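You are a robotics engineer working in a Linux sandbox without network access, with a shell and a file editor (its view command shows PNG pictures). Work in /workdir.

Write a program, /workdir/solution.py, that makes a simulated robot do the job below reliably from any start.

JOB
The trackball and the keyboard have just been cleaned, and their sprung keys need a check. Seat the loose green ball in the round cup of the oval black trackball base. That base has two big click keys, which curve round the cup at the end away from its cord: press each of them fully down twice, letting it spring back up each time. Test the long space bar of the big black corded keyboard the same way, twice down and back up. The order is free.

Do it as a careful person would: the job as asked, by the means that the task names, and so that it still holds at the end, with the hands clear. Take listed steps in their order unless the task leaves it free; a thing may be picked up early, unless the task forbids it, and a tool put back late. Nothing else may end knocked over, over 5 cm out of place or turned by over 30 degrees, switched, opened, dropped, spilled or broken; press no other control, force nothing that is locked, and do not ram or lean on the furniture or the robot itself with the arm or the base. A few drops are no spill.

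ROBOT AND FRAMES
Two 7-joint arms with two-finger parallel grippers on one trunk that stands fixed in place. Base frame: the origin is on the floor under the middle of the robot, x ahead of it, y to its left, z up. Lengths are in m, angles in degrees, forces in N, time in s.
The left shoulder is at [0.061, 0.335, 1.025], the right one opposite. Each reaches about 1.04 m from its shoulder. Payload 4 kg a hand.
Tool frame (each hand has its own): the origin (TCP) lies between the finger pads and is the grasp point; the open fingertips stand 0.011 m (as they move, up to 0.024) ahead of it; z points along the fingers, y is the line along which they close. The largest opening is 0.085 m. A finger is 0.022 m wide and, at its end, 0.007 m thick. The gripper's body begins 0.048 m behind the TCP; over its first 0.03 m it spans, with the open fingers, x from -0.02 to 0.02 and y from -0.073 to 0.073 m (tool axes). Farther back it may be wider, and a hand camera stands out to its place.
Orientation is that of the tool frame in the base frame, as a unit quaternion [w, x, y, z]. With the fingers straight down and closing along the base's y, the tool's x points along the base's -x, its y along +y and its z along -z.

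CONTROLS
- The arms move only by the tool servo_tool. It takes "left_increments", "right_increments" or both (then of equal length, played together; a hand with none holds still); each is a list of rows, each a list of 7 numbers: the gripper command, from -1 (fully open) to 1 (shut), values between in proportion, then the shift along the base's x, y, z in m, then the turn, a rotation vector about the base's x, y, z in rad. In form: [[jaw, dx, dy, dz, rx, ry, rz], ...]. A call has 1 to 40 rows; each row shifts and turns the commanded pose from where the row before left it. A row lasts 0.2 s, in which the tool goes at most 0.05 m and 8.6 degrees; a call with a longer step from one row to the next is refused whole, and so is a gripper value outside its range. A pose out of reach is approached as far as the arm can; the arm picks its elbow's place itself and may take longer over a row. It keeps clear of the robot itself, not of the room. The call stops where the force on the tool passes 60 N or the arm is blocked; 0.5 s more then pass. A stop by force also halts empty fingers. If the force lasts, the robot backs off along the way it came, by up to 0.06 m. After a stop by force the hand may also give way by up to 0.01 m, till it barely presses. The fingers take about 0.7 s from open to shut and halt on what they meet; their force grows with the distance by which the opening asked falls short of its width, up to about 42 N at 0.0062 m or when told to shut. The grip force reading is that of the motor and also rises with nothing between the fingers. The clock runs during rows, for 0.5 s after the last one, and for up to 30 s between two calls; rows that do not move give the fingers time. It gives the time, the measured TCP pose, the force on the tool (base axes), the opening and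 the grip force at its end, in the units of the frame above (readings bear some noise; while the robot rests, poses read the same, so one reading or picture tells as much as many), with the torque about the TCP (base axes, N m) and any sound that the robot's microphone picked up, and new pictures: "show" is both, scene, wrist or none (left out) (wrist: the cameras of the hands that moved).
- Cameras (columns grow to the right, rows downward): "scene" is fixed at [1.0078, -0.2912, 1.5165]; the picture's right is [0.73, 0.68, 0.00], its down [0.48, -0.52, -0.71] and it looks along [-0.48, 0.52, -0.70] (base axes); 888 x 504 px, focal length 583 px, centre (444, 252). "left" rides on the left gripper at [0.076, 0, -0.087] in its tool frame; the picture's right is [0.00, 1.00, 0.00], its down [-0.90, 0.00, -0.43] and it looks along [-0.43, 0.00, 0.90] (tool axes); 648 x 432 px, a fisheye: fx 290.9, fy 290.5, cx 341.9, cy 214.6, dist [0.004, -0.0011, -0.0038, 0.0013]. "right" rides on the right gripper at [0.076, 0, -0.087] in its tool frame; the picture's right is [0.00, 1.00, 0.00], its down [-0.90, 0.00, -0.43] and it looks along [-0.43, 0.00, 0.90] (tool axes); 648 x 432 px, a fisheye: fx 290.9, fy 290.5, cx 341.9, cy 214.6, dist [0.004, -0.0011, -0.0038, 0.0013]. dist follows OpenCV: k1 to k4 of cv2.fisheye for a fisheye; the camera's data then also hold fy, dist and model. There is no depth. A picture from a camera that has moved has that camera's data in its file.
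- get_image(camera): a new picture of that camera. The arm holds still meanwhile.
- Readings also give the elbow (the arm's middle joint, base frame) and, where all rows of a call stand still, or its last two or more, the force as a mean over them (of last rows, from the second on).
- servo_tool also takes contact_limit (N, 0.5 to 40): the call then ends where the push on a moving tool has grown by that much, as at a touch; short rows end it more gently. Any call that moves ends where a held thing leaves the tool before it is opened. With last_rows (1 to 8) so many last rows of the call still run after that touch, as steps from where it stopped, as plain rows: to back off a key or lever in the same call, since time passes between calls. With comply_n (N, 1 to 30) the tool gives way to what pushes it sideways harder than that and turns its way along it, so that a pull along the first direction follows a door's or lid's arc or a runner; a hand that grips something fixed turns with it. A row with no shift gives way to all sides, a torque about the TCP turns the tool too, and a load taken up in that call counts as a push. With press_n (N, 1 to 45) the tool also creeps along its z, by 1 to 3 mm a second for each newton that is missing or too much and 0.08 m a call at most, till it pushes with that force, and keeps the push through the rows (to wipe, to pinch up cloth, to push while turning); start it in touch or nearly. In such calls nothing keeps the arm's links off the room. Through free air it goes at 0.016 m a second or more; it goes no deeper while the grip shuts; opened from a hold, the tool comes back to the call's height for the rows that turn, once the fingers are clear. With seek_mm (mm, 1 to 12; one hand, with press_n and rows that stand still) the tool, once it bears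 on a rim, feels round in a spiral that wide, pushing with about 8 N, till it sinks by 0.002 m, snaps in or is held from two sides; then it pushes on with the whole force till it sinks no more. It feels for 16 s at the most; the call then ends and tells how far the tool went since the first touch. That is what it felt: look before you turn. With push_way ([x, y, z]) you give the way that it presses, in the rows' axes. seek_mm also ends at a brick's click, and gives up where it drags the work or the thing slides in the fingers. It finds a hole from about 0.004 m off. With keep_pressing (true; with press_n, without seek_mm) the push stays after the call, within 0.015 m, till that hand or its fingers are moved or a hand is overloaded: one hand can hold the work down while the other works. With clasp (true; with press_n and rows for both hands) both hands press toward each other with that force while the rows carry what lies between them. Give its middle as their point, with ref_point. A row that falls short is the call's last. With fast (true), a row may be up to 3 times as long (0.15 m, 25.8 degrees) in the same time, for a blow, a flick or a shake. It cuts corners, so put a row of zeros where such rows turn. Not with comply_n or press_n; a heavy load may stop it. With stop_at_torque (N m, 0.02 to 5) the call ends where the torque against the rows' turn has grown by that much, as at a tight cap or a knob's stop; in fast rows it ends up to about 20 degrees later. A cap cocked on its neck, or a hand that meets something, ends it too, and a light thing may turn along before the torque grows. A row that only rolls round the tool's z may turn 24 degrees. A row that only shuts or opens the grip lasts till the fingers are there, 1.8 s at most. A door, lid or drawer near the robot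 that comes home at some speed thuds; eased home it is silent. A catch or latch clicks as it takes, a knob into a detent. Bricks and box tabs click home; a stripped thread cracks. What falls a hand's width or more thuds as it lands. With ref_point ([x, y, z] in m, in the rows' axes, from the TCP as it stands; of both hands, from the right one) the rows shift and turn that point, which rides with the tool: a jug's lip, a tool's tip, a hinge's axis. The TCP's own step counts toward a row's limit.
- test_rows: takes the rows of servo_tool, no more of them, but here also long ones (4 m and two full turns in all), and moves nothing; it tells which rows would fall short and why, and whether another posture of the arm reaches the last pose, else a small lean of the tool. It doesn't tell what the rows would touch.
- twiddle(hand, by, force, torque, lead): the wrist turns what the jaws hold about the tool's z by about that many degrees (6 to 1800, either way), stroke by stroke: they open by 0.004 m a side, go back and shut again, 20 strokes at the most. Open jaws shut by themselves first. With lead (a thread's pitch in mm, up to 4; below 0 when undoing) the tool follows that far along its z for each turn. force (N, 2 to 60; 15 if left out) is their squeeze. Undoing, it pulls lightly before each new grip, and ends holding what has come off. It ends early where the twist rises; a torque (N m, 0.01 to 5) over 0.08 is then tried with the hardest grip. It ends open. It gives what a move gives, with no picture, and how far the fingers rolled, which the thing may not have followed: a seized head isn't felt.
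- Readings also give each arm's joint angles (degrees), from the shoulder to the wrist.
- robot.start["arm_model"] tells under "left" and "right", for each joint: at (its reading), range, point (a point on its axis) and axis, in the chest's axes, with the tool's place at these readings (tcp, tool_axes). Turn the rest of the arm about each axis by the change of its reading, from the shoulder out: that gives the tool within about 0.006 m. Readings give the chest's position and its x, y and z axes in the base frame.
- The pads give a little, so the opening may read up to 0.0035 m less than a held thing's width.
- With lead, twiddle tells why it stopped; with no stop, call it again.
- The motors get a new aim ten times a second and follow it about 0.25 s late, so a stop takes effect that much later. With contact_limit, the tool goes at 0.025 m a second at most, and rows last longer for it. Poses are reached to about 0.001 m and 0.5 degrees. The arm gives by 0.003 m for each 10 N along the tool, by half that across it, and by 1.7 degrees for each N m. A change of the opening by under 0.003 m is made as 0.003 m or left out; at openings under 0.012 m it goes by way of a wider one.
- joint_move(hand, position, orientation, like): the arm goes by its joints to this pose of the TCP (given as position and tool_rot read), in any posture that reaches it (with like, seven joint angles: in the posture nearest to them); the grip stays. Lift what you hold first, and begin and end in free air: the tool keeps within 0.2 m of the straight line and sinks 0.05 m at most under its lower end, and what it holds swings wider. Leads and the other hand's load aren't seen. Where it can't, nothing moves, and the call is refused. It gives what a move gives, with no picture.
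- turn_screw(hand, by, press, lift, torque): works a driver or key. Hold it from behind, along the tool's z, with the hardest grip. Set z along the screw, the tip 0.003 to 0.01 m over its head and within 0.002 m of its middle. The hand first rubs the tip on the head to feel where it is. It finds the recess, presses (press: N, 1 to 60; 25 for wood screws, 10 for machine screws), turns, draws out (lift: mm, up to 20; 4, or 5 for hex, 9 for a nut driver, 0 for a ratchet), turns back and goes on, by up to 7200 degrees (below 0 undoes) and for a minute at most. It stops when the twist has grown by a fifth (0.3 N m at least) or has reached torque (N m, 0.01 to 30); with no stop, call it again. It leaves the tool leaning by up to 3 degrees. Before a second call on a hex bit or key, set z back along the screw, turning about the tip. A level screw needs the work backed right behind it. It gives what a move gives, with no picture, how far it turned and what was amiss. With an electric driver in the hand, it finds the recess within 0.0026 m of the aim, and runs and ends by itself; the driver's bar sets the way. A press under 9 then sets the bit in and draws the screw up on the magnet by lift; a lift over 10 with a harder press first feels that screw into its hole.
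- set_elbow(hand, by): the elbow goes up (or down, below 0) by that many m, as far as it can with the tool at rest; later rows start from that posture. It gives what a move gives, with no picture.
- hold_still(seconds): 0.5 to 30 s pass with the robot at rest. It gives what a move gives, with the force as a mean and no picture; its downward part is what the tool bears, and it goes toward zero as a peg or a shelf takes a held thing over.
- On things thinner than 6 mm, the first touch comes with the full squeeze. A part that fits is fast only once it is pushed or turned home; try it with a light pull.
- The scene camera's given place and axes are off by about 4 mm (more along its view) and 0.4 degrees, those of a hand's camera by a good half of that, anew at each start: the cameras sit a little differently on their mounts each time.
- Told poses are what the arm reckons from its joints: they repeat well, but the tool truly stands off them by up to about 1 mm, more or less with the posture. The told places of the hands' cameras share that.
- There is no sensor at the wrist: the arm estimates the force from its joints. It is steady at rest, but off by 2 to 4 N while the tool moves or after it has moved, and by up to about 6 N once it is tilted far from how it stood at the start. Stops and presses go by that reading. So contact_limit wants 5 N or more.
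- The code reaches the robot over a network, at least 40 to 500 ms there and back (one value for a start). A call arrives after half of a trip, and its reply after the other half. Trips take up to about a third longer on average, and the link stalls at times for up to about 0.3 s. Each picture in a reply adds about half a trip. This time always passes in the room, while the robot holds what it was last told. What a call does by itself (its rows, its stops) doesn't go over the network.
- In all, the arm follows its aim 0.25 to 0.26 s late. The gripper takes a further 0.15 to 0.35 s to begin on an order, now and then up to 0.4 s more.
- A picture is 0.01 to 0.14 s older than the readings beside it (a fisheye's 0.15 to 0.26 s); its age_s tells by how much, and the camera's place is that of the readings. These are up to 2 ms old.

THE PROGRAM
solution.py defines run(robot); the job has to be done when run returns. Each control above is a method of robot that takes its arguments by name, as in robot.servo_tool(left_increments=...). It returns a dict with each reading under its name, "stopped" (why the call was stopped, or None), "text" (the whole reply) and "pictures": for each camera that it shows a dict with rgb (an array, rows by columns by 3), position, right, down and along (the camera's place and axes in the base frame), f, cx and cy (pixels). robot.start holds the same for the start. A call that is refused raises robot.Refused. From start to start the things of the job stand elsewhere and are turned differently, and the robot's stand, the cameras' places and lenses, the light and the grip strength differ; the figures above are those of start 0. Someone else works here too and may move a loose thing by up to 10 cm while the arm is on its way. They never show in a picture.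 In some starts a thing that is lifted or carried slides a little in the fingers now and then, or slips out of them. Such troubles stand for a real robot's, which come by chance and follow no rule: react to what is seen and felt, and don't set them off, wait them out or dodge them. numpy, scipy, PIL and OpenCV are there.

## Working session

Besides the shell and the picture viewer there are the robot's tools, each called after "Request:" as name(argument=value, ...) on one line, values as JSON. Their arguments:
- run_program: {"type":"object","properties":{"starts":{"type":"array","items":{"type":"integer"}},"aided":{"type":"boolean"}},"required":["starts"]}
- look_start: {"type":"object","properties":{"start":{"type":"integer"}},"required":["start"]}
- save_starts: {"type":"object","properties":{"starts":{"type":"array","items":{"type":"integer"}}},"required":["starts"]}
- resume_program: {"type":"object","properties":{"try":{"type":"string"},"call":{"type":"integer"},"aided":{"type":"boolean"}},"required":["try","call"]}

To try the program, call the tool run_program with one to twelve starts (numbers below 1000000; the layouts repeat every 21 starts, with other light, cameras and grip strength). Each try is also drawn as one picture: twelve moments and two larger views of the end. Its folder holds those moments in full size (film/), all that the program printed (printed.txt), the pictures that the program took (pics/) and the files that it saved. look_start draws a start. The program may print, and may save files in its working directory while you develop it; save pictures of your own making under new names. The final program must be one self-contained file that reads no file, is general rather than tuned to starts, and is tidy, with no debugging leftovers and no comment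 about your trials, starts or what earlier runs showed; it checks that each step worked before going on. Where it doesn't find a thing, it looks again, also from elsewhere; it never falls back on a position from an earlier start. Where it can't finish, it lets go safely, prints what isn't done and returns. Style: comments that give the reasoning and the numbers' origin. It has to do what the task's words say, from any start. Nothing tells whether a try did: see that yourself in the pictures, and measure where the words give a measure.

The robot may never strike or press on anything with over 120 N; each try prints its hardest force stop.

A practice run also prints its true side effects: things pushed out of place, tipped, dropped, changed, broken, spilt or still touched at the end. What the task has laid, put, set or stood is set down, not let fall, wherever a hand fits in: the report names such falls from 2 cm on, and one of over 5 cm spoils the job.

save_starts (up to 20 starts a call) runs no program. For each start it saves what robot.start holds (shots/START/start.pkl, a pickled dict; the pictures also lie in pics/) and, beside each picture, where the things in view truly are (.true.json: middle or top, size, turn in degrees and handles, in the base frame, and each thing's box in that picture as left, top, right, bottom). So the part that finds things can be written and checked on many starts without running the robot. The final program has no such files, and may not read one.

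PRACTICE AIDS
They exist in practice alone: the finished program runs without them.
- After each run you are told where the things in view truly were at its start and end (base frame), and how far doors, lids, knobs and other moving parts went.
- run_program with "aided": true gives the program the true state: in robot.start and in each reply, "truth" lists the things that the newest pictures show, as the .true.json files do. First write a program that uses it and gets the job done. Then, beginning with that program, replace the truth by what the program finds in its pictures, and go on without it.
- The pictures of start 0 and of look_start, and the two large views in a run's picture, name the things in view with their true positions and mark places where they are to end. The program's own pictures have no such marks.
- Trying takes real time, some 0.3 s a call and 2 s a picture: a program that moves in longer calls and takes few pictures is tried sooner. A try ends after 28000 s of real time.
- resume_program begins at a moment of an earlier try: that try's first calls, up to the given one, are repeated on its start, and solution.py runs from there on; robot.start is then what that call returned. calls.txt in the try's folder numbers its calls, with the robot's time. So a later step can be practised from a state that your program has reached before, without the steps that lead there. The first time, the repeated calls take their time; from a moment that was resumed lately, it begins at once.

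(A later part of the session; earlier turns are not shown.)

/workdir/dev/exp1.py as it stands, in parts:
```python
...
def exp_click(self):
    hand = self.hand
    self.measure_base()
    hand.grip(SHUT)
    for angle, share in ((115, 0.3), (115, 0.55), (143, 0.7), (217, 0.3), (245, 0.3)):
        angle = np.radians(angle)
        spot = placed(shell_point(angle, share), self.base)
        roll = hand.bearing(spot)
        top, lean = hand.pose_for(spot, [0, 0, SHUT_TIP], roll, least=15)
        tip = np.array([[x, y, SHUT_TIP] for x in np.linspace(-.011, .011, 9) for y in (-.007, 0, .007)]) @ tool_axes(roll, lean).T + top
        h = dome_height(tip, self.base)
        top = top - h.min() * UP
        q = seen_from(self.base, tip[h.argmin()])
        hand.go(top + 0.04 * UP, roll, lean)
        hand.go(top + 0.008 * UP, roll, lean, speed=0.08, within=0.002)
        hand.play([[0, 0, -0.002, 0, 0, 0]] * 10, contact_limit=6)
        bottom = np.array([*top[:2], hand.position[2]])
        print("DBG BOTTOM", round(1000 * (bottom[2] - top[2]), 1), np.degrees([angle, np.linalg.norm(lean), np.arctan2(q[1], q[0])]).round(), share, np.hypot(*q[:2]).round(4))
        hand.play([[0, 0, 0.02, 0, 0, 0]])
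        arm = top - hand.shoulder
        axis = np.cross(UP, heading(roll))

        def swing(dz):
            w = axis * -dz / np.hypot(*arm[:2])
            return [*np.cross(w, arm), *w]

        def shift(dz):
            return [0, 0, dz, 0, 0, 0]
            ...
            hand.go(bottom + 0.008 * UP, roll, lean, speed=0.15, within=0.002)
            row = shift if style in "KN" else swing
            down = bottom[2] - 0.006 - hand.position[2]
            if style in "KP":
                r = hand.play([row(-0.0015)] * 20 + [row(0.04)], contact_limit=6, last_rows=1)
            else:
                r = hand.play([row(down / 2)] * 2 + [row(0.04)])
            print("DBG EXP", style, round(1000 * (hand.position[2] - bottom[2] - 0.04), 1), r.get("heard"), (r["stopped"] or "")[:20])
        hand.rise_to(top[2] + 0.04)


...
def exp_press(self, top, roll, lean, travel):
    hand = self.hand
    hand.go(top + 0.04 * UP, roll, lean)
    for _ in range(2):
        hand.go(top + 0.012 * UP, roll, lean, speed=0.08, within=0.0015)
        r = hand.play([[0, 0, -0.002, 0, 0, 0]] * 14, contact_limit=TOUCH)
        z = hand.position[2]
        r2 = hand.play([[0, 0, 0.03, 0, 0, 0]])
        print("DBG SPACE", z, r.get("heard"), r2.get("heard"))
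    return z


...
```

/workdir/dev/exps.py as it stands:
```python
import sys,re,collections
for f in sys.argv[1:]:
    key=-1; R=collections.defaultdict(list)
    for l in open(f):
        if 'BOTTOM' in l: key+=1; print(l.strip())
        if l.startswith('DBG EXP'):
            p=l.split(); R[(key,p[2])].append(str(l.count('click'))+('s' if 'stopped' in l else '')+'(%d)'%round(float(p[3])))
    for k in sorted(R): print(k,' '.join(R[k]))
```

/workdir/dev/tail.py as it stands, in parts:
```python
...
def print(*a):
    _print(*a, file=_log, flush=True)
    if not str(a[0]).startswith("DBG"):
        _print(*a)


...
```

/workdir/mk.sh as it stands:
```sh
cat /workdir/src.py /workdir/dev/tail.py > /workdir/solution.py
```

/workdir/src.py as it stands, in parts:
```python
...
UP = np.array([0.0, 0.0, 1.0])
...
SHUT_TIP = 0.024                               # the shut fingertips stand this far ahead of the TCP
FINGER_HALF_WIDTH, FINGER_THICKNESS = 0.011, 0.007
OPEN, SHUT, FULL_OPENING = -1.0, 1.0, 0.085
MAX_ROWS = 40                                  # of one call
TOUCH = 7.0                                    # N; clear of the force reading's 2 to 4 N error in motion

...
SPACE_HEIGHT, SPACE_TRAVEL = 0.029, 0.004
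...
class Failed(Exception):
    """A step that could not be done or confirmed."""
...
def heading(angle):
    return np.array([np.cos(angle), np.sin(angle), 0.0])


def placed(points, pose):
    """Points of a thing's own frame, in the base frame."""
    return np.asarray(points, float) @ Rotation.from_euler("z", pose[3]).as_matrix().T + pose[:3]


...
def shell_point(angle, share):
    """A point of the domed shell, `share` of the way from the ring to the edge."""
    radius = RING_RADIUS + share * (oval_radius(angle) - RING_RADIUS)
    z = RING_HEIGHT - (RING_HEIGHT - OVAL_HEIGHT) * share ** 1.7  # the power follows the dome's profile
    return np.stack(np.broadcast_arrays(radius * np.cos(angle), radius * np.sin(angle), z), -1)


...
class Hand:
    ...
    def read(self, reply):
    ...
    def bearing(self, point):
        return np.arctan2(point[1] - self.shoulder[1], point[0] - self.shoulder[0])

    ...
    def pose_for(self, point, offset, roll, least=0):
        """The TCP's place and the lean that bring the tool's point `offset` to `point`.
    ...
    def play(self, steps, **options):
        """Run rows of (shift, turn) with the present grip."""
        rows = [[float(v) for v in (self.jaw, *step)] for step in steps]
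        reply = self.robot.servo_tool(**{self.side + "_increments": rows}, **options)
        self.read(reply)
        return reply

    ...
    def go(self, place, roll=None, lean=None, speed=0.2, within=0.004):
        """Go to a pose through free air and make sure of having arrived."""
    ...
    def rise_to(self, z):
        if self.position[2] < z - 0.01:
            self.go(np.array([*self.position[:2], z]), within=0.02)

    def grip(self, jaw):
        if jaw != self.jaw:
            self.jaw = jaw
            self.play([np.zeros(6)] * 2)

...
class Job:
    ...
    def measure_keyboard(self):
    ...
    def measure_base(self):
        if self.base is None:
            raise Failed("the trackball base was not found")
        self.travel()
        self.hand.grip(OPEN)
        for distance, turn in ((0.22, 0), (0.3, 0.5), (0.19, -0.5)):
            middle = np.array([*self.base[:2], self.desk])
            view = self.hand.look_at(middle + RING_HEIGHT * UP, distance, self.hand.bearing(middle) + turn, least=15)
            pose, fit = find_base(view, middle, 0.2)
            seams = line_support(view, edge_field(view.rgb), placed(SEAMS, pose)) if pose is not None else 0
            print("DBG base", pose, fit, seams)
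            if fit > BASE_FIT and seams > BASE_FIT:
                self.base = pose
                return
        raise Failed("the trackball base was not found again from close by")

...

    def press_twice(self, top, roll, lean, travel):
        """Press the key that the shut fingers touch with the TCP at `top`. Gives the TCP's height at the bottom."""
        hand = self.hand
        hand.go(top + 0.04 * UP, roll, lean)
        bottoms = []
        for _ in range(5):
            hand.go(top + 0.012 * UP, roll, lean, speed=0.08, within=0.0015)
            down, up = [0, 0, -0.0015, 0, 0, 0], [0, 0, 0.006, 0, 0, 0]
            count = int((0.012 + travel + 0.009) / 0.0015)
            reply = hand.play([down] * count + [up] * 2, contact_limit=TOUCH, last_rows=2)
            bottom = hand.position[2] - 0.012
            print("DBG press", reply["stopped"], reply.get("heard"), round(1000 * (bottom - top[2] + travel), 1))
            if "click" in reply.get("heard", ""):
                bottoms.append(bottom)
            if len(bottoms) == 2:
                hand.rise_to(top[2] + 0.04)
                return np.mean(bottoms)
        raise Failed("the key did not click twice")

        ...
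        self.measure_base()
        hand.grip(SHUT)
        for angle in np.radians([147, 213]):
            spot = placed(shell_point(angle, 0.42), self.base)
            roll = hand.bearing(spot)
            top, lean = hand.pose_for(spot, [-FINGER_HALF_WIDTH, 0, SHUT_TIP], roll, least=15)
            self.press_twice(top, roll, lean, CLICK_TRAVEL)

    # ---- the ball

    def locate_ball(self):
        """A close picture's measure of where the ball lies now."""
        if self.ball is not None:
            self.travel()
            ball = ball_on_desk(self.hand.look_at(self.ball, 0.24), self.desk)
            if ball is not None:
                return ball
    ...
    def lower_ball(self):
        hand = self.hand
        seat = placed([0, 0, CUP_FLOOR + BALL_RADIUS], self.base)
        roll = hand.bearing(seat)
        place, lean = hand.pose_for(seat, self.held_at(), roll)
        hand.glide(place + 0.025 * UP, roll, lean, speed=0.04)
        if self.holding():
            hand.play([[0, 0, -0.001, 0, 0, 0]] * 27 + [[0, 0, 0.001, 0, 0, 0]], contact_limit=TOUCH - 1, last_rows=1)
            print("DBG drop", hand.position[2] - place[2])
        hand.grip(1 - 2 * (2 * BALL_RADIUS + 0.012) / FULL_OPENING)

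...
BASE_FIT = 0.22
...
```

```bash
cd /workdir && python3 - <<'E'
s=open('dev/exp1.py').read()
s=s.replace("((115, 0.3), (115, 0.55), (143, 0.7), (217, 0.3), (245, 0.3))","((140, 0.5), (220, 0.5))")
a=s.index('        arm = top - hand.shoulder'); b=s.index("        hand.rise_to(top[2] + 0.04)")
s=s[:a]+'''        for n, (style, tilt) in enumerate([("K", 15), ("K", 30), ("N", 15), ("N", 30), ("S", 25)] * 12):
            out = UP * np.cos(np.radians(tilt)) + heading(self.base[3] + angle) * np.sin(np.radians(tilt))

            def row(d):
                return [*(d * out), 0, 0, 0]
            hand.go(bottom + 0.008 * out, roll, lean, speed=0.15, within=0.002)
            r2 = {}
            if style == "K":
                r = hand.play([row(-0.0015)] * 20 + [row(0.04)], contact_limit=6, last_rows=1)
            elif style == "S":
                r = hand.play([row(-0.0015)] * 20, contact_limit=6)
                r2 = hand.play([row(0.04)])
            else:
                r = hand.play([row(-0.007)] * 2 + [row(0.04)])
            print("DBG EXP", style + str(tilt), round(1000 * ((hand.position - bottom) @ out - 0.04), 1), r.get("heard"), "|", r2.get("heard"))
'''+s[b:]
open('dev/exp1.py','w').write(s)
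E
cat src.py dev/exp1.py dev/tail.py > solution.py
```

```text
(no output)
```

Request:
run_program(starts=[2,4], aided=true)

```text
start 2: the program ran to its end; ended at 600 s after 409 calls; force stops 0; side effects: none; picture: runs/012_start2/film.png
truly, at the start (base frame, m): trackball ball middle [0.467, 0.372, 0.791], turned 93.0 degrees; trackball cup top [0.958, 0.137, 0.775], turned -45.0 degrees; right click key middle [0.948, 0.092, 0.783], slid to -0.0 (shut 0.0, open 0.001); left click key middle [0.912, 0.138, 0.783], slid to -0.0 (shut 0.0, open 0.001); space key middle [0.558, 0.395, 0.788], slid to -0.0 (shut 0.0, open 0.004); alt key middle [0.508, 0.447, 0.788], slid to -0.0 (shut 0.0, open 0.004); system key middle [0.492, 0.464, 0.788], slid to -0.0 (shut 0.0, open 0.004); letter z key middle [0.517, 0.465, 0.789], slid to -0.0 (shut 0.0, open 0.004); letter x key middle [0.53, 0.451, 0.789], slid to -0.0 (shut 0.0, open 0.004); control key middle [0.476, 0.481, 0.788], slid to -0.0 (shut 0.0, open 0.004); letter c key middle [0.544, 0.438, 0.789], slid to -0.0 (shut 0.0, open 0.004); shift key middle [0.496, 0.488, 0.789], slid to -0.0 (shut 0.0, open 0.004); letter s key middle [0.538, 0.471, 0.79], slid to -0.0 (shut 0.0, open 0.004); letter a key middle [0.525, 0.485, 0.79], slid to -0.0 (shut 0.0, open 0.004); letter v key middle [0.557, 0.424, 0.789], slid to -0.0 (shut 0.0, open 0.004); letter d key middle [0.551, 0.458, 0.79], slid to -0.0 (shut 0.0, open 0.004)
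truly, at the end (base frame, m): trackball ball middle [0.467, 0.372, 0.791], turned 93.0 degrees; trackball cup top [0.966, 0.137, 0.775], turned -44.0 degrees; right click key middle [0.957, 0.092, 0.783], slid to -0.0 (shut 0.0, open 0.001); left click key middle [0.92, 0.137, 0.783], slid to -0.0 (shut 0.0, open 0.001); space key middle [0.558, 0.395, 0.788], slid to -0.0 (shut 0.0, open 0.004); wrist rest middle [0.849, 0.048, 0.769], turned -52.0 degrees; trackball base middle [0.976, 0.146, 0.78], turned -51.0 degrees; row seven pad one middle [1.027, 0.04, 0.778], slid to -0.0 (shut 0.0, open 0.002); row six pad one middle [1.05, 0.057, 0.778], slid to -0.0 (shut 0.0, open 0.002); row seven pad two middle [1.042, 0.021, 0.778], slid to -0.0 (shut 0.0, open 0.002); row six pad two middle [1.065, 0.037, 0.778], slid to -0.0 (shut 0.0, open 0.002); row five pad one middle [1.073, 0.074, 0.778], slid to -0.0 (shut 0.0, open 0.002); row seven pad three middle [1.056, 0.001, 0.778], slid to -0.0 (shut 0.0, open 0.002); row six pad three middle [1.079, 0.018, 0.778], slid to -0.0 (shut 0.0, open 0.002); row five pad two middle [1.088, 0.054, 0.778], slid to -0.0 (shut 0.0, open 0.002); row seven pad four middle [1.07, -0.019, 0.778], slid to -0.0 (shut 0.0, open 0.002)
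truly, parts that move: right click key slides from 0 (shut) to 1 (open) mm: -0 at the start, -0 to 1.2 on the way, -0 at the end; left click key slides from 0 (shut) to 1 (open) mm: -0 at the start, -0 to 1.2 on the way, -0 at the end; space key slides from 0 (shut) to 4 (open) mm: -0 at the start, -0 to 4 on the way, -0 at the end; alt key slides from 0 (shut) to 4 (open) mm: -0 at the start, -0 to -0 on the way, -0 at the end; system key slides from 0 (shut) to 4 (open) mm: -0 at the start, -0 to -0 on the way, -0 at the end; letter z key slides from 0 (shut) to 4 (open) mm: -0 at the start, -0 to -0 on the way, -0 at the end; letter x key slides from 0 (shut) to 4 (open) mm: -0 at the start, -0 to -0 on the way, -0 at the end; control key slides from 0 (shut) to 4 (open) mm: -0 at the start, -0 to -0 on the way, -0 at the end
done: space bar
done: click keys
done: ball

start 4: the program ran to its end; ended at 593 s after 411 calls; force stops 0; side effects: none; picture: runs/012_start4/film.png
truly, at the start (base frame, m): trackball ball middle [0.325, 0.499, 0.791], turned 124.0 degrees; trackball cup top [0.888, 0.137, 0.775], turned -45.0 degrees; right click key middle [0.877, 0.091, 0.783], slid to -0.0 (shut 0.0, open 0.001); left click key middle [0.841, 0.138, 0.783], slid to -0.0 (shut 0.0, open 0.001); space key middle [0.487, 0.395, 0.788], slid to -0.0 (shut 0.0, open 0.004); alt key middle [0.438, 0.447, 0.788], slid to -0.0 (shut 0.0, open 0.004); letter z key middle [0.447, 0.465, 0.789], slid to -0.0 (shut 0.0, open 0.004); letter x key middle [0.46, 0.451, 0.789], slid to -0.0 (shut 0.0, open 0.004); system key middle [0.421, 0.464, 0.788], slid to -0.0 (shut 0.0, open 0.004); letter c key middle [0.473, 0.438, 0.789], slid to -0.0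 (shut 0.0, open 0.004); letter s key middle [0.467, 0.471, 0.79], slid to -0.0 (shut 0.0, open 0.004); letter a key middle [0.454, 0.485, 0.79], slid to -0.0 (shut 0.0, open 0.004); letter d key middle [0.48, 0.458, 0.79], slid to -0.0 (shut 0.0, open 0.004); shift key middle [0.425, 0.488, 0.789], slid to -0.0 (shut 0.0, open 0.004); control key middle [0.405, 0.481, 0.788], slid to -0.0 (shut 0.0, open 0.004); letter v key middle [0.486, 0.424, 0.789], slid to -0.0 (shut 0.0, open 0.004)
truly, at the end (base frame, m): trackball ball middle [0.325, 0.499, 0.791], turned 124.0 degrees; trackball cup top [0.893, 0.139, 0.775], turned -44.0 degrees; right click key middle [0.884, 0.093, 0.783], slid to -0.0 (shut 0.0, open 0.001); left click key middle [0.847, 0.139, 0.783], slid to -0.0 (shut 0.0, open 0.001); space key middle [0.487, 0.395, 0.788], slid to -0.0 (shut 0.0, open 0.004); wrist rest middle [0.778, 0.048, 0.769], turned -52.0 degrees; trackball base middle [0.904, 0.147, 0.78], turned -51.0 degrees; row seven pad one middle [0.957, 0.04, 0.778], slid to -0.0 (shut 0.0, open 0.002); row six pad one middle [0.98, 0.057, 0.778], slid to -0.0 (shut 0.0, open 0.002); row seven pad two middle [0.971, 0.021, 0.778], slid to -0.0 (shut 0.0, open 0.002); row six pad two middle [0.994, 0.037, 0.778], slid to -0.0 (shut 0.0, open 0.002); row five pad one middle [1.003, 0.073, 0.778], slid to -0.0 (shut 0.0, open 0.002); row seven pad three middle [0.985, 0.001, 0.778], slid to -0.0 (shut 0.0, open 0.002); row six pad three middle [1.008, 0.018, 0.778], slid to -0.0 (shut 0.0, open 0.002); row five pad two middle [1.017, 0.054, 0.778], slid to -0.0 (shut 0.0, open 0.002); row seven pad four middle [0.999, -0.019, 0.778], slid to -0.0 (shut 0.0, open 0.002)
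truly, parts that move: right click key slides from 0 (shut) to 1 (open) mm: -0 at the start, -0 to 1.2 on the way, -0 at the end; left click key slides from 0 (shut) to 1 (open) mm: -0 at the start, -0 to 1.2 on the way, -0 at the end; space key slides from 0 (shut) to 4 (open) mm: -0 at the start, -0 to 4 on the way, -0 at the end; alt key slides from 0 (shut) to 4 (open) mm: -0 at the start, -0 to -0 on the way, -0 at the end; letter z key slides from 0 (shut) to 4 (open) mm: -0 at the start, -0 to -0 on the way, -0 at the end; letter x key slides from 0 (shut) to 4 (open) mm: -0 at the start, -0 to -0 on the way, -0 at the end; system key slides from 0 (shut) to 4 (open) mm: -0 at the start, -0 to -0 on the way, -0 at the end; letter c key slides from 0 (shut) to 4 (open) mm: -0 at the start, -0 to -0 on the way, -0 at the end
done: space bar
done: click keys
done: ball
```

```bash
cd /workdir && python3 dev/exps.py runs/012_start*/log.txt | sed 's/([-0-9]*)//g'; grep "EXP S25" runs/012_start*/log.txt | cut -d' ' -f5- | sort | uniq -c
```

```text
DBG BOTTOM -1.8 [140.  31. 139.] 0.5 0.0577
DBG BOTTOM -4.6 [ 220.   42. -150.] 0.5 0.0463
(0, 'K15') 1 1 2 1 2 4 1 2 2 4 4 2
(0, 'K30') 3 3 1 2 1 3 4 4 4 1 4 4
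(0, 'N15') 4 3 2 4 3 1 1 2 2 2 2 3
(0, 'N30') 4 4 4 4 4 4 2 2 1 2 2 2
(0, 'S25') 1 1 2 3 5 1 5 4 1 1 4 4
(1, 'K15') 1 1 2 1 1 1 1 1 1 1 1 1
(1, 'K30') 1 1 1 1 1 1 1 1 1 1 1 1
(1, 'N15') 1 1 1 1 1 1 1 1 1 2 1 1
(1, 'N30') 2 1 3 1 1 1 1 1 1 1 1 1
(1, 'S25') 1 1 1 1 1 2 1 1 1 1 1 2
DBG BOTTOM -3.0 [140.  19. 133.] 0.5 0.0442
DBG BOTTOM -4.3 [ 220.   29. -151.] 0.5 0.046
(0, 'K15') 1 1 4 1 4 2 1 1 1 1 2 1
(0, 'K30') 4 4 4 1 2 4 2 4 1 4 4 1
(0, 'N15') 1 4 1 1 1 1 4 4 4 3 1 1
(0, 'N30') 1 4 3 4 4 1 2 4 2 1 4 4
(0, 'S25') 1 1 1 1 1 1 1 1 4 2 4 3
(1, 'K15') 1 3 1 1 1 2 1 1 1 3 1 2
(1, 'K30') 1 2 1 1 1 1 1 1 1 1 1 1
(1, 'N15') 1 1 1 1 1 1 1 1 1 1 1 1
(1, 'N30') 1 1 1 1 1 1 3 1 1 1 1 1
(1, 'S25') 1 1 1 1 1 1 1 3 1 1 1 3
     33 click | None
      1 click | click
      3 click, click | None
      2 click, click | click
      2 click, click, click | None
      1 click, click, click | click
      4 click, click, click, click | None
      2 click, click, click, click | click
```

```bash
cd /workdir && python3 - <<'E'
s=open('dev/exp1.py').read()
a=s.index('        for n, (style, tilt) in'); b=s.index("        hand.rise_to(top[2] + 0.04)")
s=s[:a]+'''        def row(d):
            return [0, 0, d, 0, 0, 0]

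        def cup(r):
            return np.array([t["handles"][0] for t in r["truth"] if t["name"] == "left click key"][0]) * [1, 1, 0]
        r = hand.play([row(0)])
        bottom = bottom - cup(r) + (cup(r) - cup0 if angle > 3 else 0)
        cup0 = cup(r)
        for style in "abcde" * 16:
            hand.go(bottom + cup(r) + 0.008 * UP, roll, lean, speed=0.15, within=0.002)
            if style == "a":
                r = hand.play([row(-0.0008)] * 30 + [row(0.02)], contact_limit=5, last_rows=1)
            elif style == "b":
                r = hand.play([row(-0.0015)] * 20 + [row(0.003), row(0.01)], contact_limit=5, last_rows=2)
            elif style == "c":
                r = hand.play([row(-0.0015)] * 20 + [row(0.015)], contact_limit=4, last_rows=1)
            elif style == "d":
                r = hand.play([row(-0.004)] * 3 + [row(0.012)])
            else:
                r = hand.play([row(-0.006)] * 2 + [row(0), row(0.015)])
            print("DBG EXP", style, 0, r.get("heard"))
'''+s[b:]
s=s.replace('''    return z
''','''    for part in (0.0015, 0.002, 0.0025, 0.003, 0.0035, 0.004, 0.0045, 0.002, 0.0025, 0.003, 0.0035):
        hand.play([[0, 0, (z - hand.position[2]) / 10, 0, 0, 0]] * 10)
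        hand.play([[0, 0, -0.001, 0, 0, 0]] * 14, contact_limit=TOUCH)
        r = hand.play([[0, 0, part / 3, 0, 0, 0]] * 3)
        r2 = hand.play([[0, 0, -0.001, 0, 0, 0]] * 14, contact_limit=TOUCH)
        print("DBG REARM", [t["now"] for t in r["truth"] if t["name"] == "space key"], r.get("heard"), r2.get("heard"))
    hand.play([[0, 0, 0.03, 0, 0, 0]])
    return z
''')
open('dev/exp1.py','w').write(s)
E
cat src.py dev/exp1.py dev/tail.py > solution.py
```

```text
(no output)
```

Request:
run_program(starts=[2,4], aided=true)

```text
start 2: the program ran to its end; ended at 775 s after 407 calls; force stops 0; side effects: none; picture: runs/013_start2/film.png
truly, at the start (base frame, m): trackball ball middle [0.467, 0.372, 0.791], turned 93.0 degrees; trackball cup top [0.958, 0.137, 0.775], turned -45.0 degrees; right click key middle [0.948, 0.092, 0.783], slid to -0.0 (shut 0.0, open 0.001); left click key middle [0.912, 0.138, 0.783], slid to -0.0 (shut 0.0, open 0.001); space key middle [0.558, 0.395, 0.788], slid to -0.0 (shut 0.0, open 0.004); alt key middle [0.508, 0.447, 0.788], slid to -0.0 (shut 0.0, open 0.004); system key middle [0.492, 0.464, 0.788], slid to -0.0 (shut 0.0, open 0.004); letter z key middle [0.517, 0.465, 0.789], slid to -0.0 (shut 0.0, open 0.004); letter x key middle [0.53, 0.451, 0.789], slid to -0.0 (shut 0.0, open 0.004); control key middle [0.476, 0.481, 0.788], slid to -0.0 (shut 0.0, open 0.004); letter c key middle [0.544, 0.438, 0.789], slid to -0.0 (shut 0.0, open 0.004); shift key middle [0.496, 0.488, 0.789], slid to -0.0 (shut 0.0, open 0.004); letter s key middle [0.538, 0.471, 0.79], slid to -0.0 (shut 0.0, open 0.004); letter a key middle [0.525, 0.485, 0.79], slid to -0.0 (shut 0.0, open 0.004);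 letter v key middle [0.557, 0.424, 0.789], slid to -0.0 (shut 0.0, open 0.004); letter d key middle [0.551, 0.458, 0.79], slid to -0.0 (shut 0.0, open 0.004)
truly, at the end (base frame, m): trackball ball middle [0.467, 0.372, 0.791], turned 93.0 degrees; trackball cup top [0.963, 0.138, 0.775], turned -44.0 degrees; right click key middle [0.954, 0.092, 0.783], slid to -0.0 (shut 0.0, open 0.001); left click key middle [0.917, 0.138, 0.783], slid to -0.0 (shut 0.0, open 0.001); space key middle [0.558, 0.395, 0.788], slid to -0.0 (shut 0.0, open 0.004); trackball base middle [0.974, 0.146, 0.78], turned -51.0 degrees; row seven pad one middle [1.027, 0.04, 0.778], slid to -0.0 (shut 0.0, open 0.002); wrist rest middle [0.849, 0.048, 0.769], turned -52.0 degrees; row six pad one middle [1.05, 0.057, 0.778], slid to -0.0 (shut 0.0, open 0.002); row seven pad two middle [1.042, 0.021, 0.778], slid to -0.0 (shut 0.0, open 0.002); row five pad one middle [1.073, 0.074, 0.778], slid to -0.0 (shut 0.0, open 0.002); row six pad two middle [1.065, 0.037, 0.778], slid to -0.0 (shut 0.0, open 0.002); row seven pad three middle [1.056, 0.001, 0.778], slid to -0.0 (shut 0.0, open 0.002); row five pad two middle [1.088, 0.054, 0.778], slid to -0.0 (shut 0.0, open 0.002); row six pad three middle [1.079, 0.018, 0.778], slid to -0.0 (shut 0.0, open 0.002); row four pad one middle [1.096, 0.09, 0.778], slid to -0.0 (shut 0.0, open 0.002)
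truly, parts that move: right click key slides from 0 (shut) to 1 (open) mm: -0 at the start, -0 to 1.2 on the way, -0 at the end; left click key slides from 0 (shut) to 1 (open) mm: -0 at the start, -0 to 1.1 on the way, -0 at the end; space key slides from 0 (shut) to 4 (open) mm: -0 at the start, -0 to 4 on the way, -0 at the end; alt key slides from 0 (shut) to 4 (open) mm: -0 at the start, -0 to -0 on the way, -0 at the end; system key slides from 0 (shut) to 4 (open) mm: -0 at the start, -0 to -0 on the way, -0 at the end; letter z key slides from 0 (shut) to 4 (open) mm: -0 at the start, -0 to -0 on the way, -0 at the end; letter x key slides from 0 (shut) to 4 (open) mm: -0 at the start, -0 to -0 on the way, -0 at the end; control key slides from 0 (shut) to 4 (open) mm: -0 at the start, -0 to -0 on the way, -0 at the end
done: space bar
done: click keys
done: ball

start 4: the program ran to its end; ended at 777 s after 412 calls; force stops 0; side effects: none; picture: runs/013_start4/film.png
truly, at the start (base frame, m): trackball ball middle [0.325, 0.499, 0.791], turned 124.0 degrees; trackball cup top [0.888, 0.137, 0.775], turned -45.0 degrees; right click key middle [0.877, 0.091, 0.783], slid to -0.0 (shut 0.0, open 0.001); left click key middle [0.841, 0.138, 0.783], slid to -0.0 (shut 0.0, open 0.001); space key middle [0.487, 0.395, 0.788], slid to -0.0 (shut 0.0, open 0.004); alt key middle [0.438, 0.447, 0.788], slid to -0.0 (shut 0.0, open 0.004); letter z key middle [0.447, 0.465, 0.789], slid to -0.0 (shut 0.0, open 0.004); letter x key middle [0.46, 0.451, 0.789], slid to -0.0 (shut 0.0, open 0.004); system key middle [0.421, 0.464, 0.788], slid to -0.0 (shut 0.0, open 0.004); letter c key middle [0.473, 0.438, 0.789], slid to -0.0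 (shut 0.0, open 0.004); letter s key middle [0.467, 0.471, 0.79], slid to -0.0 (shut 0.0, open 0.004); letter a key middle [0.454, 0.485, 0.79], slid to -0.0 (shut 0.0, open 0.004); letter d key middle [0.48, 0.458, 0.79], slid to -0.0 (shut 0.0, open 0.004); shift key middle [0.425, 0.488, 0.789], slid to -0.0 (shut 0.0, open 0.004); control key middle [0.405, 0.481, 0.788], slid to -0.0 (shut 0.0, open 0.004); letter v key middle [0.486, 0.424, 0.789], slid to -0.0 (shut 0.0, open 0.004)
truly, at the end (base frame, m): trackball ball middle [0.325, 0.499, 0.791], turned 124.0 degrees; trackball cup top [0.892, 0.138, 0.775], turned -44.0 degrees; right click key middle [0.882, 0.092, 0.783], slid to -0.0 (shut 0.0, open 0.001); left click key middle [0.846, 0.138, 0.783], slid to -0.0 (shut 0.0, open 0.001); trackball base middle [0.902, 0.146, 0.78], turned -51.0 degrees; row seven pad one middle [0.957, 0.04, 0.778], slid to -0.0 (shut 0.0, open 0.002); wrist rest middle [0.778, 0.048, 0.769], turned -52.0 degrees; row six pad one middle [0.98, 0.057, 0.778], slid to -0.0 (shut 0.0, open 0.002); row seven pad two middle [0.971, 0.021, 0.778], slid to -0.0 (shut 0.0, open 0.002); row five pad one middle [1.003, 0.073, 0.778], slid to -0.0 (shut 0.0, open 0.002); row six pad two middle [0.994, 0.037, 0.778], slid to -0.0 (shut 0.0, open 0.002); row seven pad three middle [0.985, 0.001, 0.778], slid to -0.0 (shut 0.0, open 0.002); row five pad two middle [1.017, 0.054, 0.778], slid to -0.0 (shut 0.0, open 0.002); row six pad three middle [1.008, 0.018, 0.778], slid to -0.0 (shut 0.0, open 0.002); row four pad one middle [1.026, 0.09, 0.778], slid to -0.0 (shut 0.0, open 0.002); row seven pad four middle [0.999, -0.019, 0.778], slid to -0.0 (shut 0.0, open 0.002)
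truly, parts that move: right click key slides from 0 (shut) to 1 (open) mm: -0 at the start, -0 to 1.2 on the way, -0 at the end; left click key slides from 0 (shut) to 1 (open) mm: -0 at the start, -0 to 1.1 on the way, -0 at the end; space key slides from 0 (shut) to 4 (open) mm: -0 at the start, -0 to 4 on the way, -0 at the end; alt key slides from 0 (shut) to 4 (open) mm: -0 at the start, -0 to -0 on the way, -0 at the end; letter z key slides from 0 (shut) to 4 (open) mm: -0 at the start, -0 to -0 on the way, -0 at the end; letter x key slides from 0 (shut) to 4 (open) mm: -0 at the start, -0 to -0 on the way, -0 at the end; system key slides from 0 (shut) to 4 (open) mm: -0 at the start, -0 to -0 on the way, -0 at the end; letter c key slides from 0 (shut) to 4 (open) mm: -0 at the start, -0 to -0 on the way, -0 at the end
done: space bar
done: click keys
done: ball
```

```bash
cd /workdir && python3 dev/exps.py runs/013_start*/log.txt | sed 's/([-0-9]*)//g'; grep -h REARM runs/013_start*/log.txt | sort; grep -A4 -B12 "BOTTOM" runs/013_start2/log.txt | grep -v "truth ball" | cut -c1-200 | head -24
```

```text
DBG BOTTOM -2.2 [140.  31. 139.] 0.5 0.0577
DBG BOTTOM -3.9 [ 220.   42. -149.] 0.5 0.0459
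(0, 'a') 1 1 1 1 1 1 1 1 1 1 1 1 1 1 1 1
(0, 'b') 1 1 1 1 1 1 1 2 1 1 1 1 1 1 1 1
(0, 'c') 1 1 2 1 2 1 1 1 1 1 1 1 1 1 1 1
(0, 'd') 1 1 1 1 2 1 1 1 2 1 2 1 1 1 1 1
(0, 'e') 4 2 1 1 1 2 1 1 1 1 1 1 1 1 1 2
(1, 'a') 1 1 1 1 1 1 1 1 2 2 1 1 2 2 2 1
(1, 'b') 1 1 1 1 2 2 3 4 1 1 3 1 2 2 2 1
(1, 'c') 1 1 1 1 2 2 1 3 1 1 2 2 1 1 2 1
(1, 'd') 1 1 1 1 2 1 1 1 1 3 3 2 1 1 2 2
(1, 'e') 1 1 2 1 1 1 1 1 2 1 2 1 1 1 1 1
DBG BOTTOM -2.9 [140.  18. 133.] 0.5 0.0442
DBG BOTTOM -3.8 [ 220.   28. -151.] 0.5 0.0461
(0, 'a') 1 1 1 1 1 1 1 1 1 1 1 1 1 1 1 1
(0, 'b') 1 2 1 1 1 1 2 1 1 1 1 1 1 2 1 1
(0, 'c') 1 1 1 1 1 1 1 2 1 1 1 1 1 1 1 1
(0, 'd') 1 2 3 1 2 1 1 1 1 1 1 2 1 1 1 1
(0, 'e') 1 1 2 1 1 1 1 1 1 1 1 1 1 1 1 2
(1, 'a') 1 2 1 1 1 1 2 1 1 1 1 1 1 2 1 1
(1, 'b') 1 3 2 3 2 2 2 3 1 3 1 3 1 1 2 2
(1, 'c') 1 2 1 1 1 1 1 1 1 1 1 1 1 1 1 2
(1, 'd') 1 1 1 2 2 1 2 1 1 1 2 1 1 1 1 2
(1, 'e') 2 2 2 2 1 2 1 1 1 1 1 1 2 2 1 1
DBG REARM [0.0001] None click
DBG REARM [0.0001] None click
DBG REARM [0.0007] None click
DBG REARM [0.0007] None click
DBG REARM [0.0011] None click
DBG REARM [0.0012] None click
DBG REARM [0.0012] None click
DBG REARM [0.0014] None None
DBG REARM [0.0017] None None
DBG REARM [0.0017] None click
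DBG REARM [0.0018] None None
DBG REARM [0.0018] None click
DBG REARM [0.0022] None None
DBG REARM [0.0023] None None
DBG REARM [0.0023] None None
DBG REARM [0.0023] None None
DBG REARM [0.0023] None None
DBG REARM [0.0024] None None
DBG REARM [0.0024] None None
DBG REARM [0.0028] None None
DBG REARM [0.0028] None None
DBG REARM [0.0] None click
DBG 70 servo 133.1 l [0.8926 0.1403 0.8493] 0.0 [0.9, -1.7, 0.0] [12 68 -1 35  0 47  1]  
DBG 71 servo 134.2 l [0.8916 0.1403 0.8184] 0.0 [1.3, -2.6, 1.2] [12 69 -1 38  0 42  0]  
DBG 72 servo 136.5 l [0.8915 0.1403 0.808 ] 0.0 [0.6, -2.3, 1.8] [12 70 -1 38  0 41  0] stopped in row 9 (left hand): the force on the tool changed by as much as was asked; the commanded pose now li c
DBG    truth left click key 0.0011
DBG BOTTOM -2.2 [140.  31. 139.] 0.5 0.0577
DBG 73 servo 138.1 l [0.8925 0.1393 0.83  ] 0.0 [1.1, -2.3, -0.4] [12 68 -1 37  0 43  0]  
DBG 74 servo 138.8 l [0.8921 0.1398 0.8293] 0.0 [1.0, -1.8, -0.8] [12 68 -1 37  0 43  0]  
--
DBG 238 servo 438.0 l [0.9331 0.0886 0.8589] 0.0 [1.5, -1.0, -0.6] [15 70 -1 35  0 34  0]  
DBG 239 servo 439.9 l [0.9318 0.09   0.8253] 0.0 [1.0, -2.8, 0.5] [15 72 -1 37  0 29  0]  
DBG 240 servo 442.6 l [0.9329 0.0885 0.8142] 0.0 [0.6, -2.1, 2.1] [15 73 -1 37  0 28  0] stopped in row 10 (left hand): the force on the tool changed by as much as was asked; the commanded pose now l 
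DBG    truth right click key 0.0012
DBG BOTTOM -3.9 [ 220.   42. -149.] 0.5 0.0459
DBG 241 servo 444.1 l [0.9325 0.0892 0.8348] 0.0 [2.5, -3.7, 0.3] [15 71 -1 37  0 30  0]  click
DBG 242 servo 445.6 l [0.9325 0.0894 0.834 ] 0.0 [1.7, -4.2, 0.7] [15 71 -1 37  0 30  0]  
```

```bash
cd /workdir && python3 - <<'E'
s=open('dev/exp1.py').read()
a=s.index('        for style in "abcde" * 16:'); b=s.index("        hand.rise_to(top[2] + 0.04)")
s=s[:a]+'''        out = UP * np.cos(0.45) + heading(self.base[3] + angle) * np.sin(0.45)
        for style in "abcd" * (10 if angle < 3 else 22):
            hand.go(bottom + cup(r) + 0.006 * UP, roll, lean, speed=0.15, within=0.002)
            if style == "a":
                r = hand.play([row(-0.0008)] * 30 + [row(0.049)], contact_limit=5, last_rows=1)
            elif style == "b":
                r = hand.play([row(-0.0008)] * 30 + [[*0.049 * out, 0, 0, 0]], contact_limit=5, last_rows=1)
            elif style == "c":
                r = hand.play([row(-0.0008)] * 30 + [row(0.09)], contact_limit=5, last_rows=1, fast=True)
            elif style == "d":
                r = hand.play([row(-0.0008)] * 30 + [[*0.025 * out, 0, 0, 0]], contact_limit=5, last_rows=1)
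            print("DBG EXP", style, 0, r.get("heard"), (r["stopped"] or "")[:20])
'''+s[b:]
a=s.index('    for part in (0.0015'); b=s.index("    return z\n")
s=s[:a]+s[b:]
open('dev/exp1.py','w').write(s)
E
cat src.py dev/exp1.py dev/tail.py > solution.py
```

```text
(no output)
```

Request:
run_program(starts=[2,4], aided=true)

```text
start 2: the program ran to its end; ended at 312 s after 160 calls; force stops 0; side effects: none; picture: runs/014_start2/film.png
truly, at the start (base frame, m): trackball ball middle [0.467, 0.372, 0.791], turned 93.0 degrees; trackball cup top [0.958, 0.137, 0.775], turned -45.0 degrees; right click key middle [0.948, 0.092, 0.783], slid to -0.0 (shut 0.0, open 0.001); left click key middle [0.912, 0.138, 0.783], slid to -0.0 (shut 0.0, open 0.001); space key middle [0.558, 0.395, 0.788], slid to -0.0 (shut 0.0, open 0.004); alt key middle [0.508, 0.447, 0.788], slid to -0.0 (shut 0.0, open 0.004); system key middle [0.492, 0.464, 0.788], slid to -0.0 (shut 0.0, open 0.004); letter z key middle [0.517, 0.465, 0.789], slid to -0.0 (shut 0.0, open 0.004); letter x key middle [0.53, 0.451, 0.789], slid to -0.0 (shut 0.0, open 0.004); control key middle [0.476, 0.481, 0.788], slid to -0.0 (shut 0.0, open 0.004); letter c key middle [0.544, 0.438, 0.789], slid to -0.0 (shut 0.0, open 0.004); shift key middle [0.496, 0.488, 0.789], slid to -0.0 (shut 0.0, open 0.004); letter s key middle [0.538, 0.471, 0.79], slid to -0.0 (shut 0.0, open 0.004); letter a key middle [0.525, 0.485, 0.79], slid to -0.0 (shut 0.0, open 0.004); letter v key middle [0.557, 0.424, 0.789], slid to -0.0 (shut 0.0, open 0.004); letter d key middle [0.551, 0.458, 0.79], slid to -0.0 (shut 0.0, open 0.004)
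truly, at the end (base frame, m): trackball ball middle [0.467, 0.372, 0.791], turned 93.0 degrees; trackball cup top [0.961, 0.136, 0.775], turned -45.0 degrees; right click key middle [0.951, 0.091, 0.783], slid to -0.0 (shut 0.0, open 0.001); left click key middle [0.915, 0.137, 0.783], slid to -0.0 (shut 0.0, open 0.001); space key middle [0.558, 0.395, 0.788], slid to -0.0 (shut 0.0, open 0.004); trackball base middle [0.971, 0.145, 0.78], turned -52.0 degrees; wrist rest middle [0.848, 0.048, 0.769], turned -52.0 degrees; row seven pad one middle [1.027, 0.04, 0.778], slid to -0.0 (shut 0.0, open 0.002); row six pad one middle [1.05, 0.057, 0.778], slid to -0.0 (shut 0.0, open 0.002); row seven pad two middle [1.042, 0.021, 0.778], slid to -0.0 (shut 0.0, open 0.002); row five pad one middle [1.073, 0.074, 0.778], slid to -0.0 (shut 0.0, open 0.002); row six pad two middle [1.065, 0.037, 0.778], slid to -0.0 (shut 0.0, open 0.002); row seven pad three middle [1.056, 0.001, 0.778], slid to -0.0 (shut 0.0, open 0.002); row five pad two middle [1.088, 0.054, 0.778], slid to -0.0 (shut 0.0, open 0.002); row six pad three middle [1.079, 0.018, 0.778], slid to -0.0 (shut 0.0, open 0.002); row four pad one middle [1.096, 0.09, 0.778], slid to -0.0 (shut 0.0, open 0.002)
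truly, parts that move: right click key slides from 0 (shut) to 1 (open) mm: -0 at the start, -0 to 1.2 on the way, -0 at the end; left click key slides from 0 (shut) to 1 (open) mm: -0 at the start, -0 to 1.2 on the way, -0 at the end; space key slides from 0 (shut) to 4 (open) mm: -0 at the start, -0 to 4 on the way, -0 at the end; alt key slides from 0 (shut) to 4 (open) mm: -0 at the start, -0 to -0 on the way, -0 at the end; system key slides from 0 (shut) to 4 (open) mm: -0 at the start, -0 to -0 on the way, -0 at the end; letter z key slides from 0 (shut) to 4 (open) mm: -0 at the start, -0 to -0 on the way, -0 at the end; letter x key slides from 0 (shut) to 4 (open) mm: -0 at the start, -0 to -0 on the way, -0 at the end; control key slides from 0 (shut) to 4 (open) mm: -0 at the start, -0 to -0 on the way, -0 at the end
done: space bar
NOT DONE: click keys: the left hand fell short of [0.935 0.088 0.82 ]
done: ball

start 4: the program ran to its end; ended at 835 s after 372 calls; force stops 0; side effects: none; picture: runs/014_start4/film.png
truly, at the start (base frame, m): trackball ball middle [0.325, 0.499, 0.791], turned 124.0 degrees; trackball cup top [0.888, 0.137, 0.775], turned -45.0 degrees; right click key middle [0.877, 0.091, 0.783], slid to -0.0 (shut 0.0, open 0.001); left click key middle [0.841, 0.138, 0.783], slid to -0.0 (shut 0.0, open 0.001); space key middle [0.487, 0.395, 0.788], slid to -0.0 (shut 0.0, open 0.004); alt key middle [0.438, 0.447, 0.788], slid to -0.0 (shut 0.0, open 0.004); letter z key middle [0.447, 0.465, 0.789], slid to -0.0 (shut 0.0, open 0.004); letter x key middle [0.46, 0.451, 0.789], slid to -0.0 (shut 0.0, open 0.004); system key middle [0.421, 0.464, 0.788], slid to -0.0 (shut 0.0, open 0.004); letter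 c key middle [0.473, 0.438, 0.789], slid to -0.0 (shut 0.0, open 0.004); letter s key middle [0.467, 0.471, 0.79], slid to -0.0 (shut 0.0, open 0.004); letter a key middle [0.454, 0.485, 0.79], slid to -0.0 (shut 0.0, open 0.004); letter d key middle [0.48, 0.458, 0.79], slid to -0.0 (shut 0.0, open 0.004); shift key middle [0.425, 0.488, 0.789], slid to -0.0 (shut 0.0, open 0.004); control key middle [0.405, 0.481, 0.788], slid to -0.0 (shut 0.0, open 0.004); letter v key middle [0.486, 0.424, 0.789], slid to -0.0 (shut 0.0, open 0.004)
truly, at the end (base frame, m): trackball ball middle [0.325, 0.499, 0.791], turned 124.0 degrees; trackball cup top [0.891, 0.138, 0.775], turned -45.0 degrees; right click key middle [0.881, 0.093, 0.783], slid to -0.0 (shut 0.0, open 0.001); left click key middle [0.845, 0.138, 0.783], slid to -0.0 (shut 0.0, open 0.001); trackball base middle [0.901, 0.146, 0.78], turned -52.0 degrees; row seven pad one middle [0.957, 0.04, 0.778], slid to -0.0 (shut 0.0, open 0.002); wrist rest middle [0.778, 0.048, 0.769], turned -52.0 degrees; row six pad one middle [0.98, 0.057, 0.778], slid to -0.0 (shut 0.0, open 0.002); row seven pad two middle [0.971, 0.021, 0.778], slid to -0.0 (shut 0.0, open 0.002); row six pad two middle [0.994, 0.037, 0.778], slid to -0.0 (shut 0.0, open 0.002); row five pad one middle [1.003, 0.073, 0.778], slid to -0.0 (shut 0.0, open 0.002); row seven pad three middle [0.985, 0.001, 0.778], slid to -0.0 (shut 0.0, open 0.002); row five pad two middle [1.017, 0.054, 0.778], slid to -0.0 (shut 0.0, open 0.002); row six pad three middle [1.008, 0.018, 0.778], slid to -0.0 (shut 0.0, open 0.002); row four pad one middle [1.026, 0.09, 0.778], slid to -0.0 (shut 0.0, open 0.002); row seven pad four middle [0.999, -0.019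, 0.778], slid to -0.0 (shut 0.0, open 0.002)
truly, parts that move: right click key slides from 0 (shut) to 1 (open) mm: -0 at the start, -0 to 1.2 on the way, -0 at the end; left click key slides from 0 (shut) to 1 (open) mm: -0 at the start, -0 to 1.2 on the way, -0 at the end; space key slides from 0 (shut) to 4 (open) mm: -0 at the start, -0 to 4 on the way, -0 at the end; alt key slides from 0 (shut) to 4 (open) mm: -0 at the start, -0 to -0 on the way, -0 at the end; letter z key slides from 0 (shut) to 4 (open) mm: -0 at the start, -0 to -0 on the way, -0 at the end; letter x key slides from 0 (shut) to 4 (open) mm: -0 at the start, -0 to -0 on the way, -0 at the end; system key slides from 0 (shut) to 4 (open) mm: -0 at the start, -0 to -0 on the way, -0 at the end; letter c key slides from 0 (shut) to 4 (open) mm: -0 at the start, -0 to -0 on the way, -0 at the end
done: space bar
done: click keys
done: ball
```

```bash
cd /workdir && python3 dev/exps.py runs/014_start*/log.txt | sed 's/([-0-9]*)//g'; grep -v "truth ball" runs/014_start2/log.txt | tail -22 | cut -c1-180
```

```text
DBG BOTTOM -1.3 [140.  31. 139.] 0.5 0.0577
DBG BOTTOM -3.9 [ 220.   42. -149.] 0.5 0.046
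(0, 'a') 1 1 1 1 1 1 1 1 1 1
(0, 'b') 1 1 1 1 1 1 1 2 1 1
(0, 'c') 1 1 1 1 2 1 1 1 1 1
(0, 'd') 1 1 2 1 1 1 2 1 1 1
(1, 'a') 1
(1, 'b') 1
(1, 'c') 1
DBG BOTTOM -2.6 [140.  18. 133.] 0.5 0.0443
DBG BOTTOM -3.6 [ 220.   28. -151.] 0.5 0.0462
(0, 'a') 1 1 1 1 1 1 1 1 1 1
(0, 'b') 2 2 1 1 1 2 1 1 2 1
(0, 'c') 1 2 1 1 1 1 1 1 1 1
(0, 'd') 2 1 2 2 1 2 1 1 2 1
(1, 'a') 1 1 2 1 1 1 1 1 1 1 1 1 1 1 1 1 1 1 1 1 1 1
(1, 'b') 1 1 1 1 1 2 2 1 1 2 1 2 2 1 1 1 1 2 2 1 2 1
(1, 'c') 1 1 1 1 1 1 1 1 1 1 1 1 1 1 1 1 1 1 1 1 1 1
(1, 'd') 1 1 1 1 2 1 1 1 1 1 3 1 1 2 1 2 1 1 1 2 1 1
DBG BOTTOM -3.9 [ 220.   42. -149.] 0.5 0.046
DBG 148 servo 287.8 l [0.9326 0.0886 0.8345] 0.0 [0.6, -2.0, -1.0] [15 72  0 36  0 31  0]  click
DBG 149 servo 289.3 l [0.9319 0.0881 0.8338] 0.0 [0.8, -2.0, -1.2] [15 71  0 36  0 31  0]  
DBG 150 servo 290.2 l [0.9356 0.0886 0.8204] 0.0 [0.2, -0.8, -1.1] [15 73 -1 35  0 30  1]  
DBG 151 servo 294.3 l [0.9347 0.0886 0.8603] 0.0 [1.1, -2.2, -0.4] [15 70 -1 33  0 35  1]  click
DBG EXP a 0 click 
DBG 152 servo 295.2 l [0.9358 0.0871 0.8235] 0.0 [0.0, -1.4, 1.6] [15 73 -1 35  0 30  0]  
DBG 153 servo 296.2 l [0.9349 0.0888 0.8189] 0.0 [-0.2, -0.7, 0.7] [15 73 -1 36  0 29  1]  
DBG 154 servo 301.2 l [0.9311 0.0673 0.8592] 0.0 [-1.0, -2.2, -1.5] [17 71  0 34  0 34 -1]  click
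DBG EXP b 0 click 
DBG 155 servo 302.9 l [0.9355 0.0882 0.8186] 0.0 [-0.8, -1.7, -0.2] [15 73 -1 35  0 30  1]  
DBG 156 servo 306.9 l [0.9389 0.0877 0.9294] 0.0 [0.1, -0.9, 6.9] [15 67  0 30  0 40  0]  click
DBG EXP c 0 click 
DBG 157 servo 308.3 l [0.9339 0.0866 0.8123] 0.0 [-5.3, 0.0, 15.7] [15 74 -1 35  0 30  1]  click
DBG    truth right click key 0.0012
DBG 158 servo 309.0 l [0.934  0.0865 0.8125] 0.0 [-3.4, -1.4, 10.0] [15 74 -1 35  0 30  1]  
DBG    truth right click key 0.0012
DBG 159 servo 309.8 l [0.9339 0.0871 0.8131] 0.0 [-1.5, -3.3, 4.3] [15 74 -1 34  0 30  1]  
DBG    truth right click key 0.0012
NOT DONE: click keys: the left hand fell short of [0.935 0.088 0.82 ]
done: ball
DBG 160 servo 311.7 l [0.9332 0.0913 0.8685] 0.0 [-0.6, -2.2, -1.3] [15 70  0 32  0 37  0]  click
```

```bash
cd /workdir && python3 - <<'E'
s=open('src.py').read()
a=s.index("    def press_twice(self"); b=s.index("    # ---- the ball")
s=s[:a]+'''    def press(self, top, roll, lean):
        """One stroke on the key that the shut fingers touch with the TCP at about `top`.

        Gives the TCP's height at the bottom, or None unless the key clicked and then stopped the finger.
        """
        hand = self.hand
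        if np.linalg.norm((hand.position - top)[:2]) > 0.01:
            hand.go(top + 0.045 * UP, roll, lean)
        hand.go(top + 0.012 * UP, roll, lean, speed=0.05, within=0.002)
        # A click key's travel is hardly more than the arm's 1 mm of unsteadiness, so it chatters under a
        # finger that bounces or lingers: creep down, then leave at once with the longest row there is.
        down, lift, still = ([0, 0, z, 0, 0, 0] for z in (-0.0008, 0.049, 0))
        reply = hand.play([down] * (MAX_ROWS - 3) + [lift, still, still], contact_limit=TOUCH, last_rows=3)
        bottom = hand.position[2] - lift[2]
        print("DBG press", reply["stopped"], reply.get("heard"), "a touch" in reply["text"], round(1000 * (bottom - top[2]), 1))
        return bottom if "click" in reply.get("heard", "") and "a touch" in reply["text"] else None

    def press_twice(self, aims):
        """Two good strokes, going on to the next aim after a miss. Gives how far below `top` they ended.

        A key clicks anew only after it has come back up, so the second click also proves the spring.
        """
        depths = []
        for top, roll, lean in aims:
            while (bottom := self.press(top, roll, lean)) is not None:
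                depths.append(top[2] - bottom)
                if len(depths) == 2:
                    return np.mean(depths)
        raise Failed(f"{len(depths)} of the 2 strokes were confirmed")

    def space_bar_aims(self):
        for along in (0, 0.015, -0.015):
            roll = self.measure_keyboard()
            self.hand.grip(SHUT)
            # The shut fingers are 14 mm thick across the bar. Set 3 mm toward the free front edge, they may
            # be 7 mm off either way before they graze the next row of keys or lose the bar.
            top, lean = self.hand.pose_for(placed([along, -0.003, 0], self.keyboard), [0, 0, SHUT_TIP], roll)
            yield top, roll, lean

    def test_space_bar(self):
        depth = self.press_twice(self.space_bar_aims())
        self.desk += SPACE_TRAVEL - depth  # touch gives the height more exactly than the camera
        print("DBG desk", self.desk)

    def click_key_aims(self, side):
        for share in (0.5, 0.65, 0.4):
            self.measure_base()
            self.hand.grip(SHUT)
            spot = placed(shell_point(side * np.radians(140), share), self.base)
            roll = self.hand.bearing(spot)
            top, lean = self.hand.pose_for(spot, [0, 0, SHUT_TIP], roll, least=15)
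            yield top + FINGER_HALF_WIDTH * np.sin(np.linalg.norm(lean)) * UP, roll, lean

    def test_click_keys(self):
        for side in (1, -1):
            self.press_twice(self.click_key_aims(side))

'''+s[b:]
s=s.replace("TOUCH = 7.0                                    # N; clear of the force reading's 2 to 4 N error in motion","TOUCH = 5.0                                    # N; just clear of the force reading's 2 to 4 N error in motion")
s=s.replace("contact_limit=TOUCH - 1,","contact_limit=TOUCH,")
s=s.replace("if fit > BASE_FIT and seams > BASE_FIT:","if fit > 0.15 and seams > 0.35:")
open('src.py','w').write(s)
E
sh mk.sh
cat > dev/rep.py <<'E'
import sys,re,glob,os
for d in sorted(glob.glob(f'/workdir/runs/{sys.argv[1]}_start*'),key=lambda p:int(p.split('start')[-1])):
    print('==',os.path.basename(d))
    last=None
    for l in open(d+'/log.txt'):
        l=l.rstrip()
        if 'truth ball' in l:
            if 'None' not in l:
                last=l.split('ball')[1]
            continue
        if re.match(r'DBG \d+ ',l):
            if re.search(r'stopped|thud|left the',l) and 'changed by as much' not in l: print(l[:220])
            continue
        if re.match(sys.argv[2] if len(sys.argv)>2 else '.',l[4:]) or not l.startswith('DBG'): print(l[4:160] if l.startswith('DBG') else l)
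E
```

```text
(no output)
```

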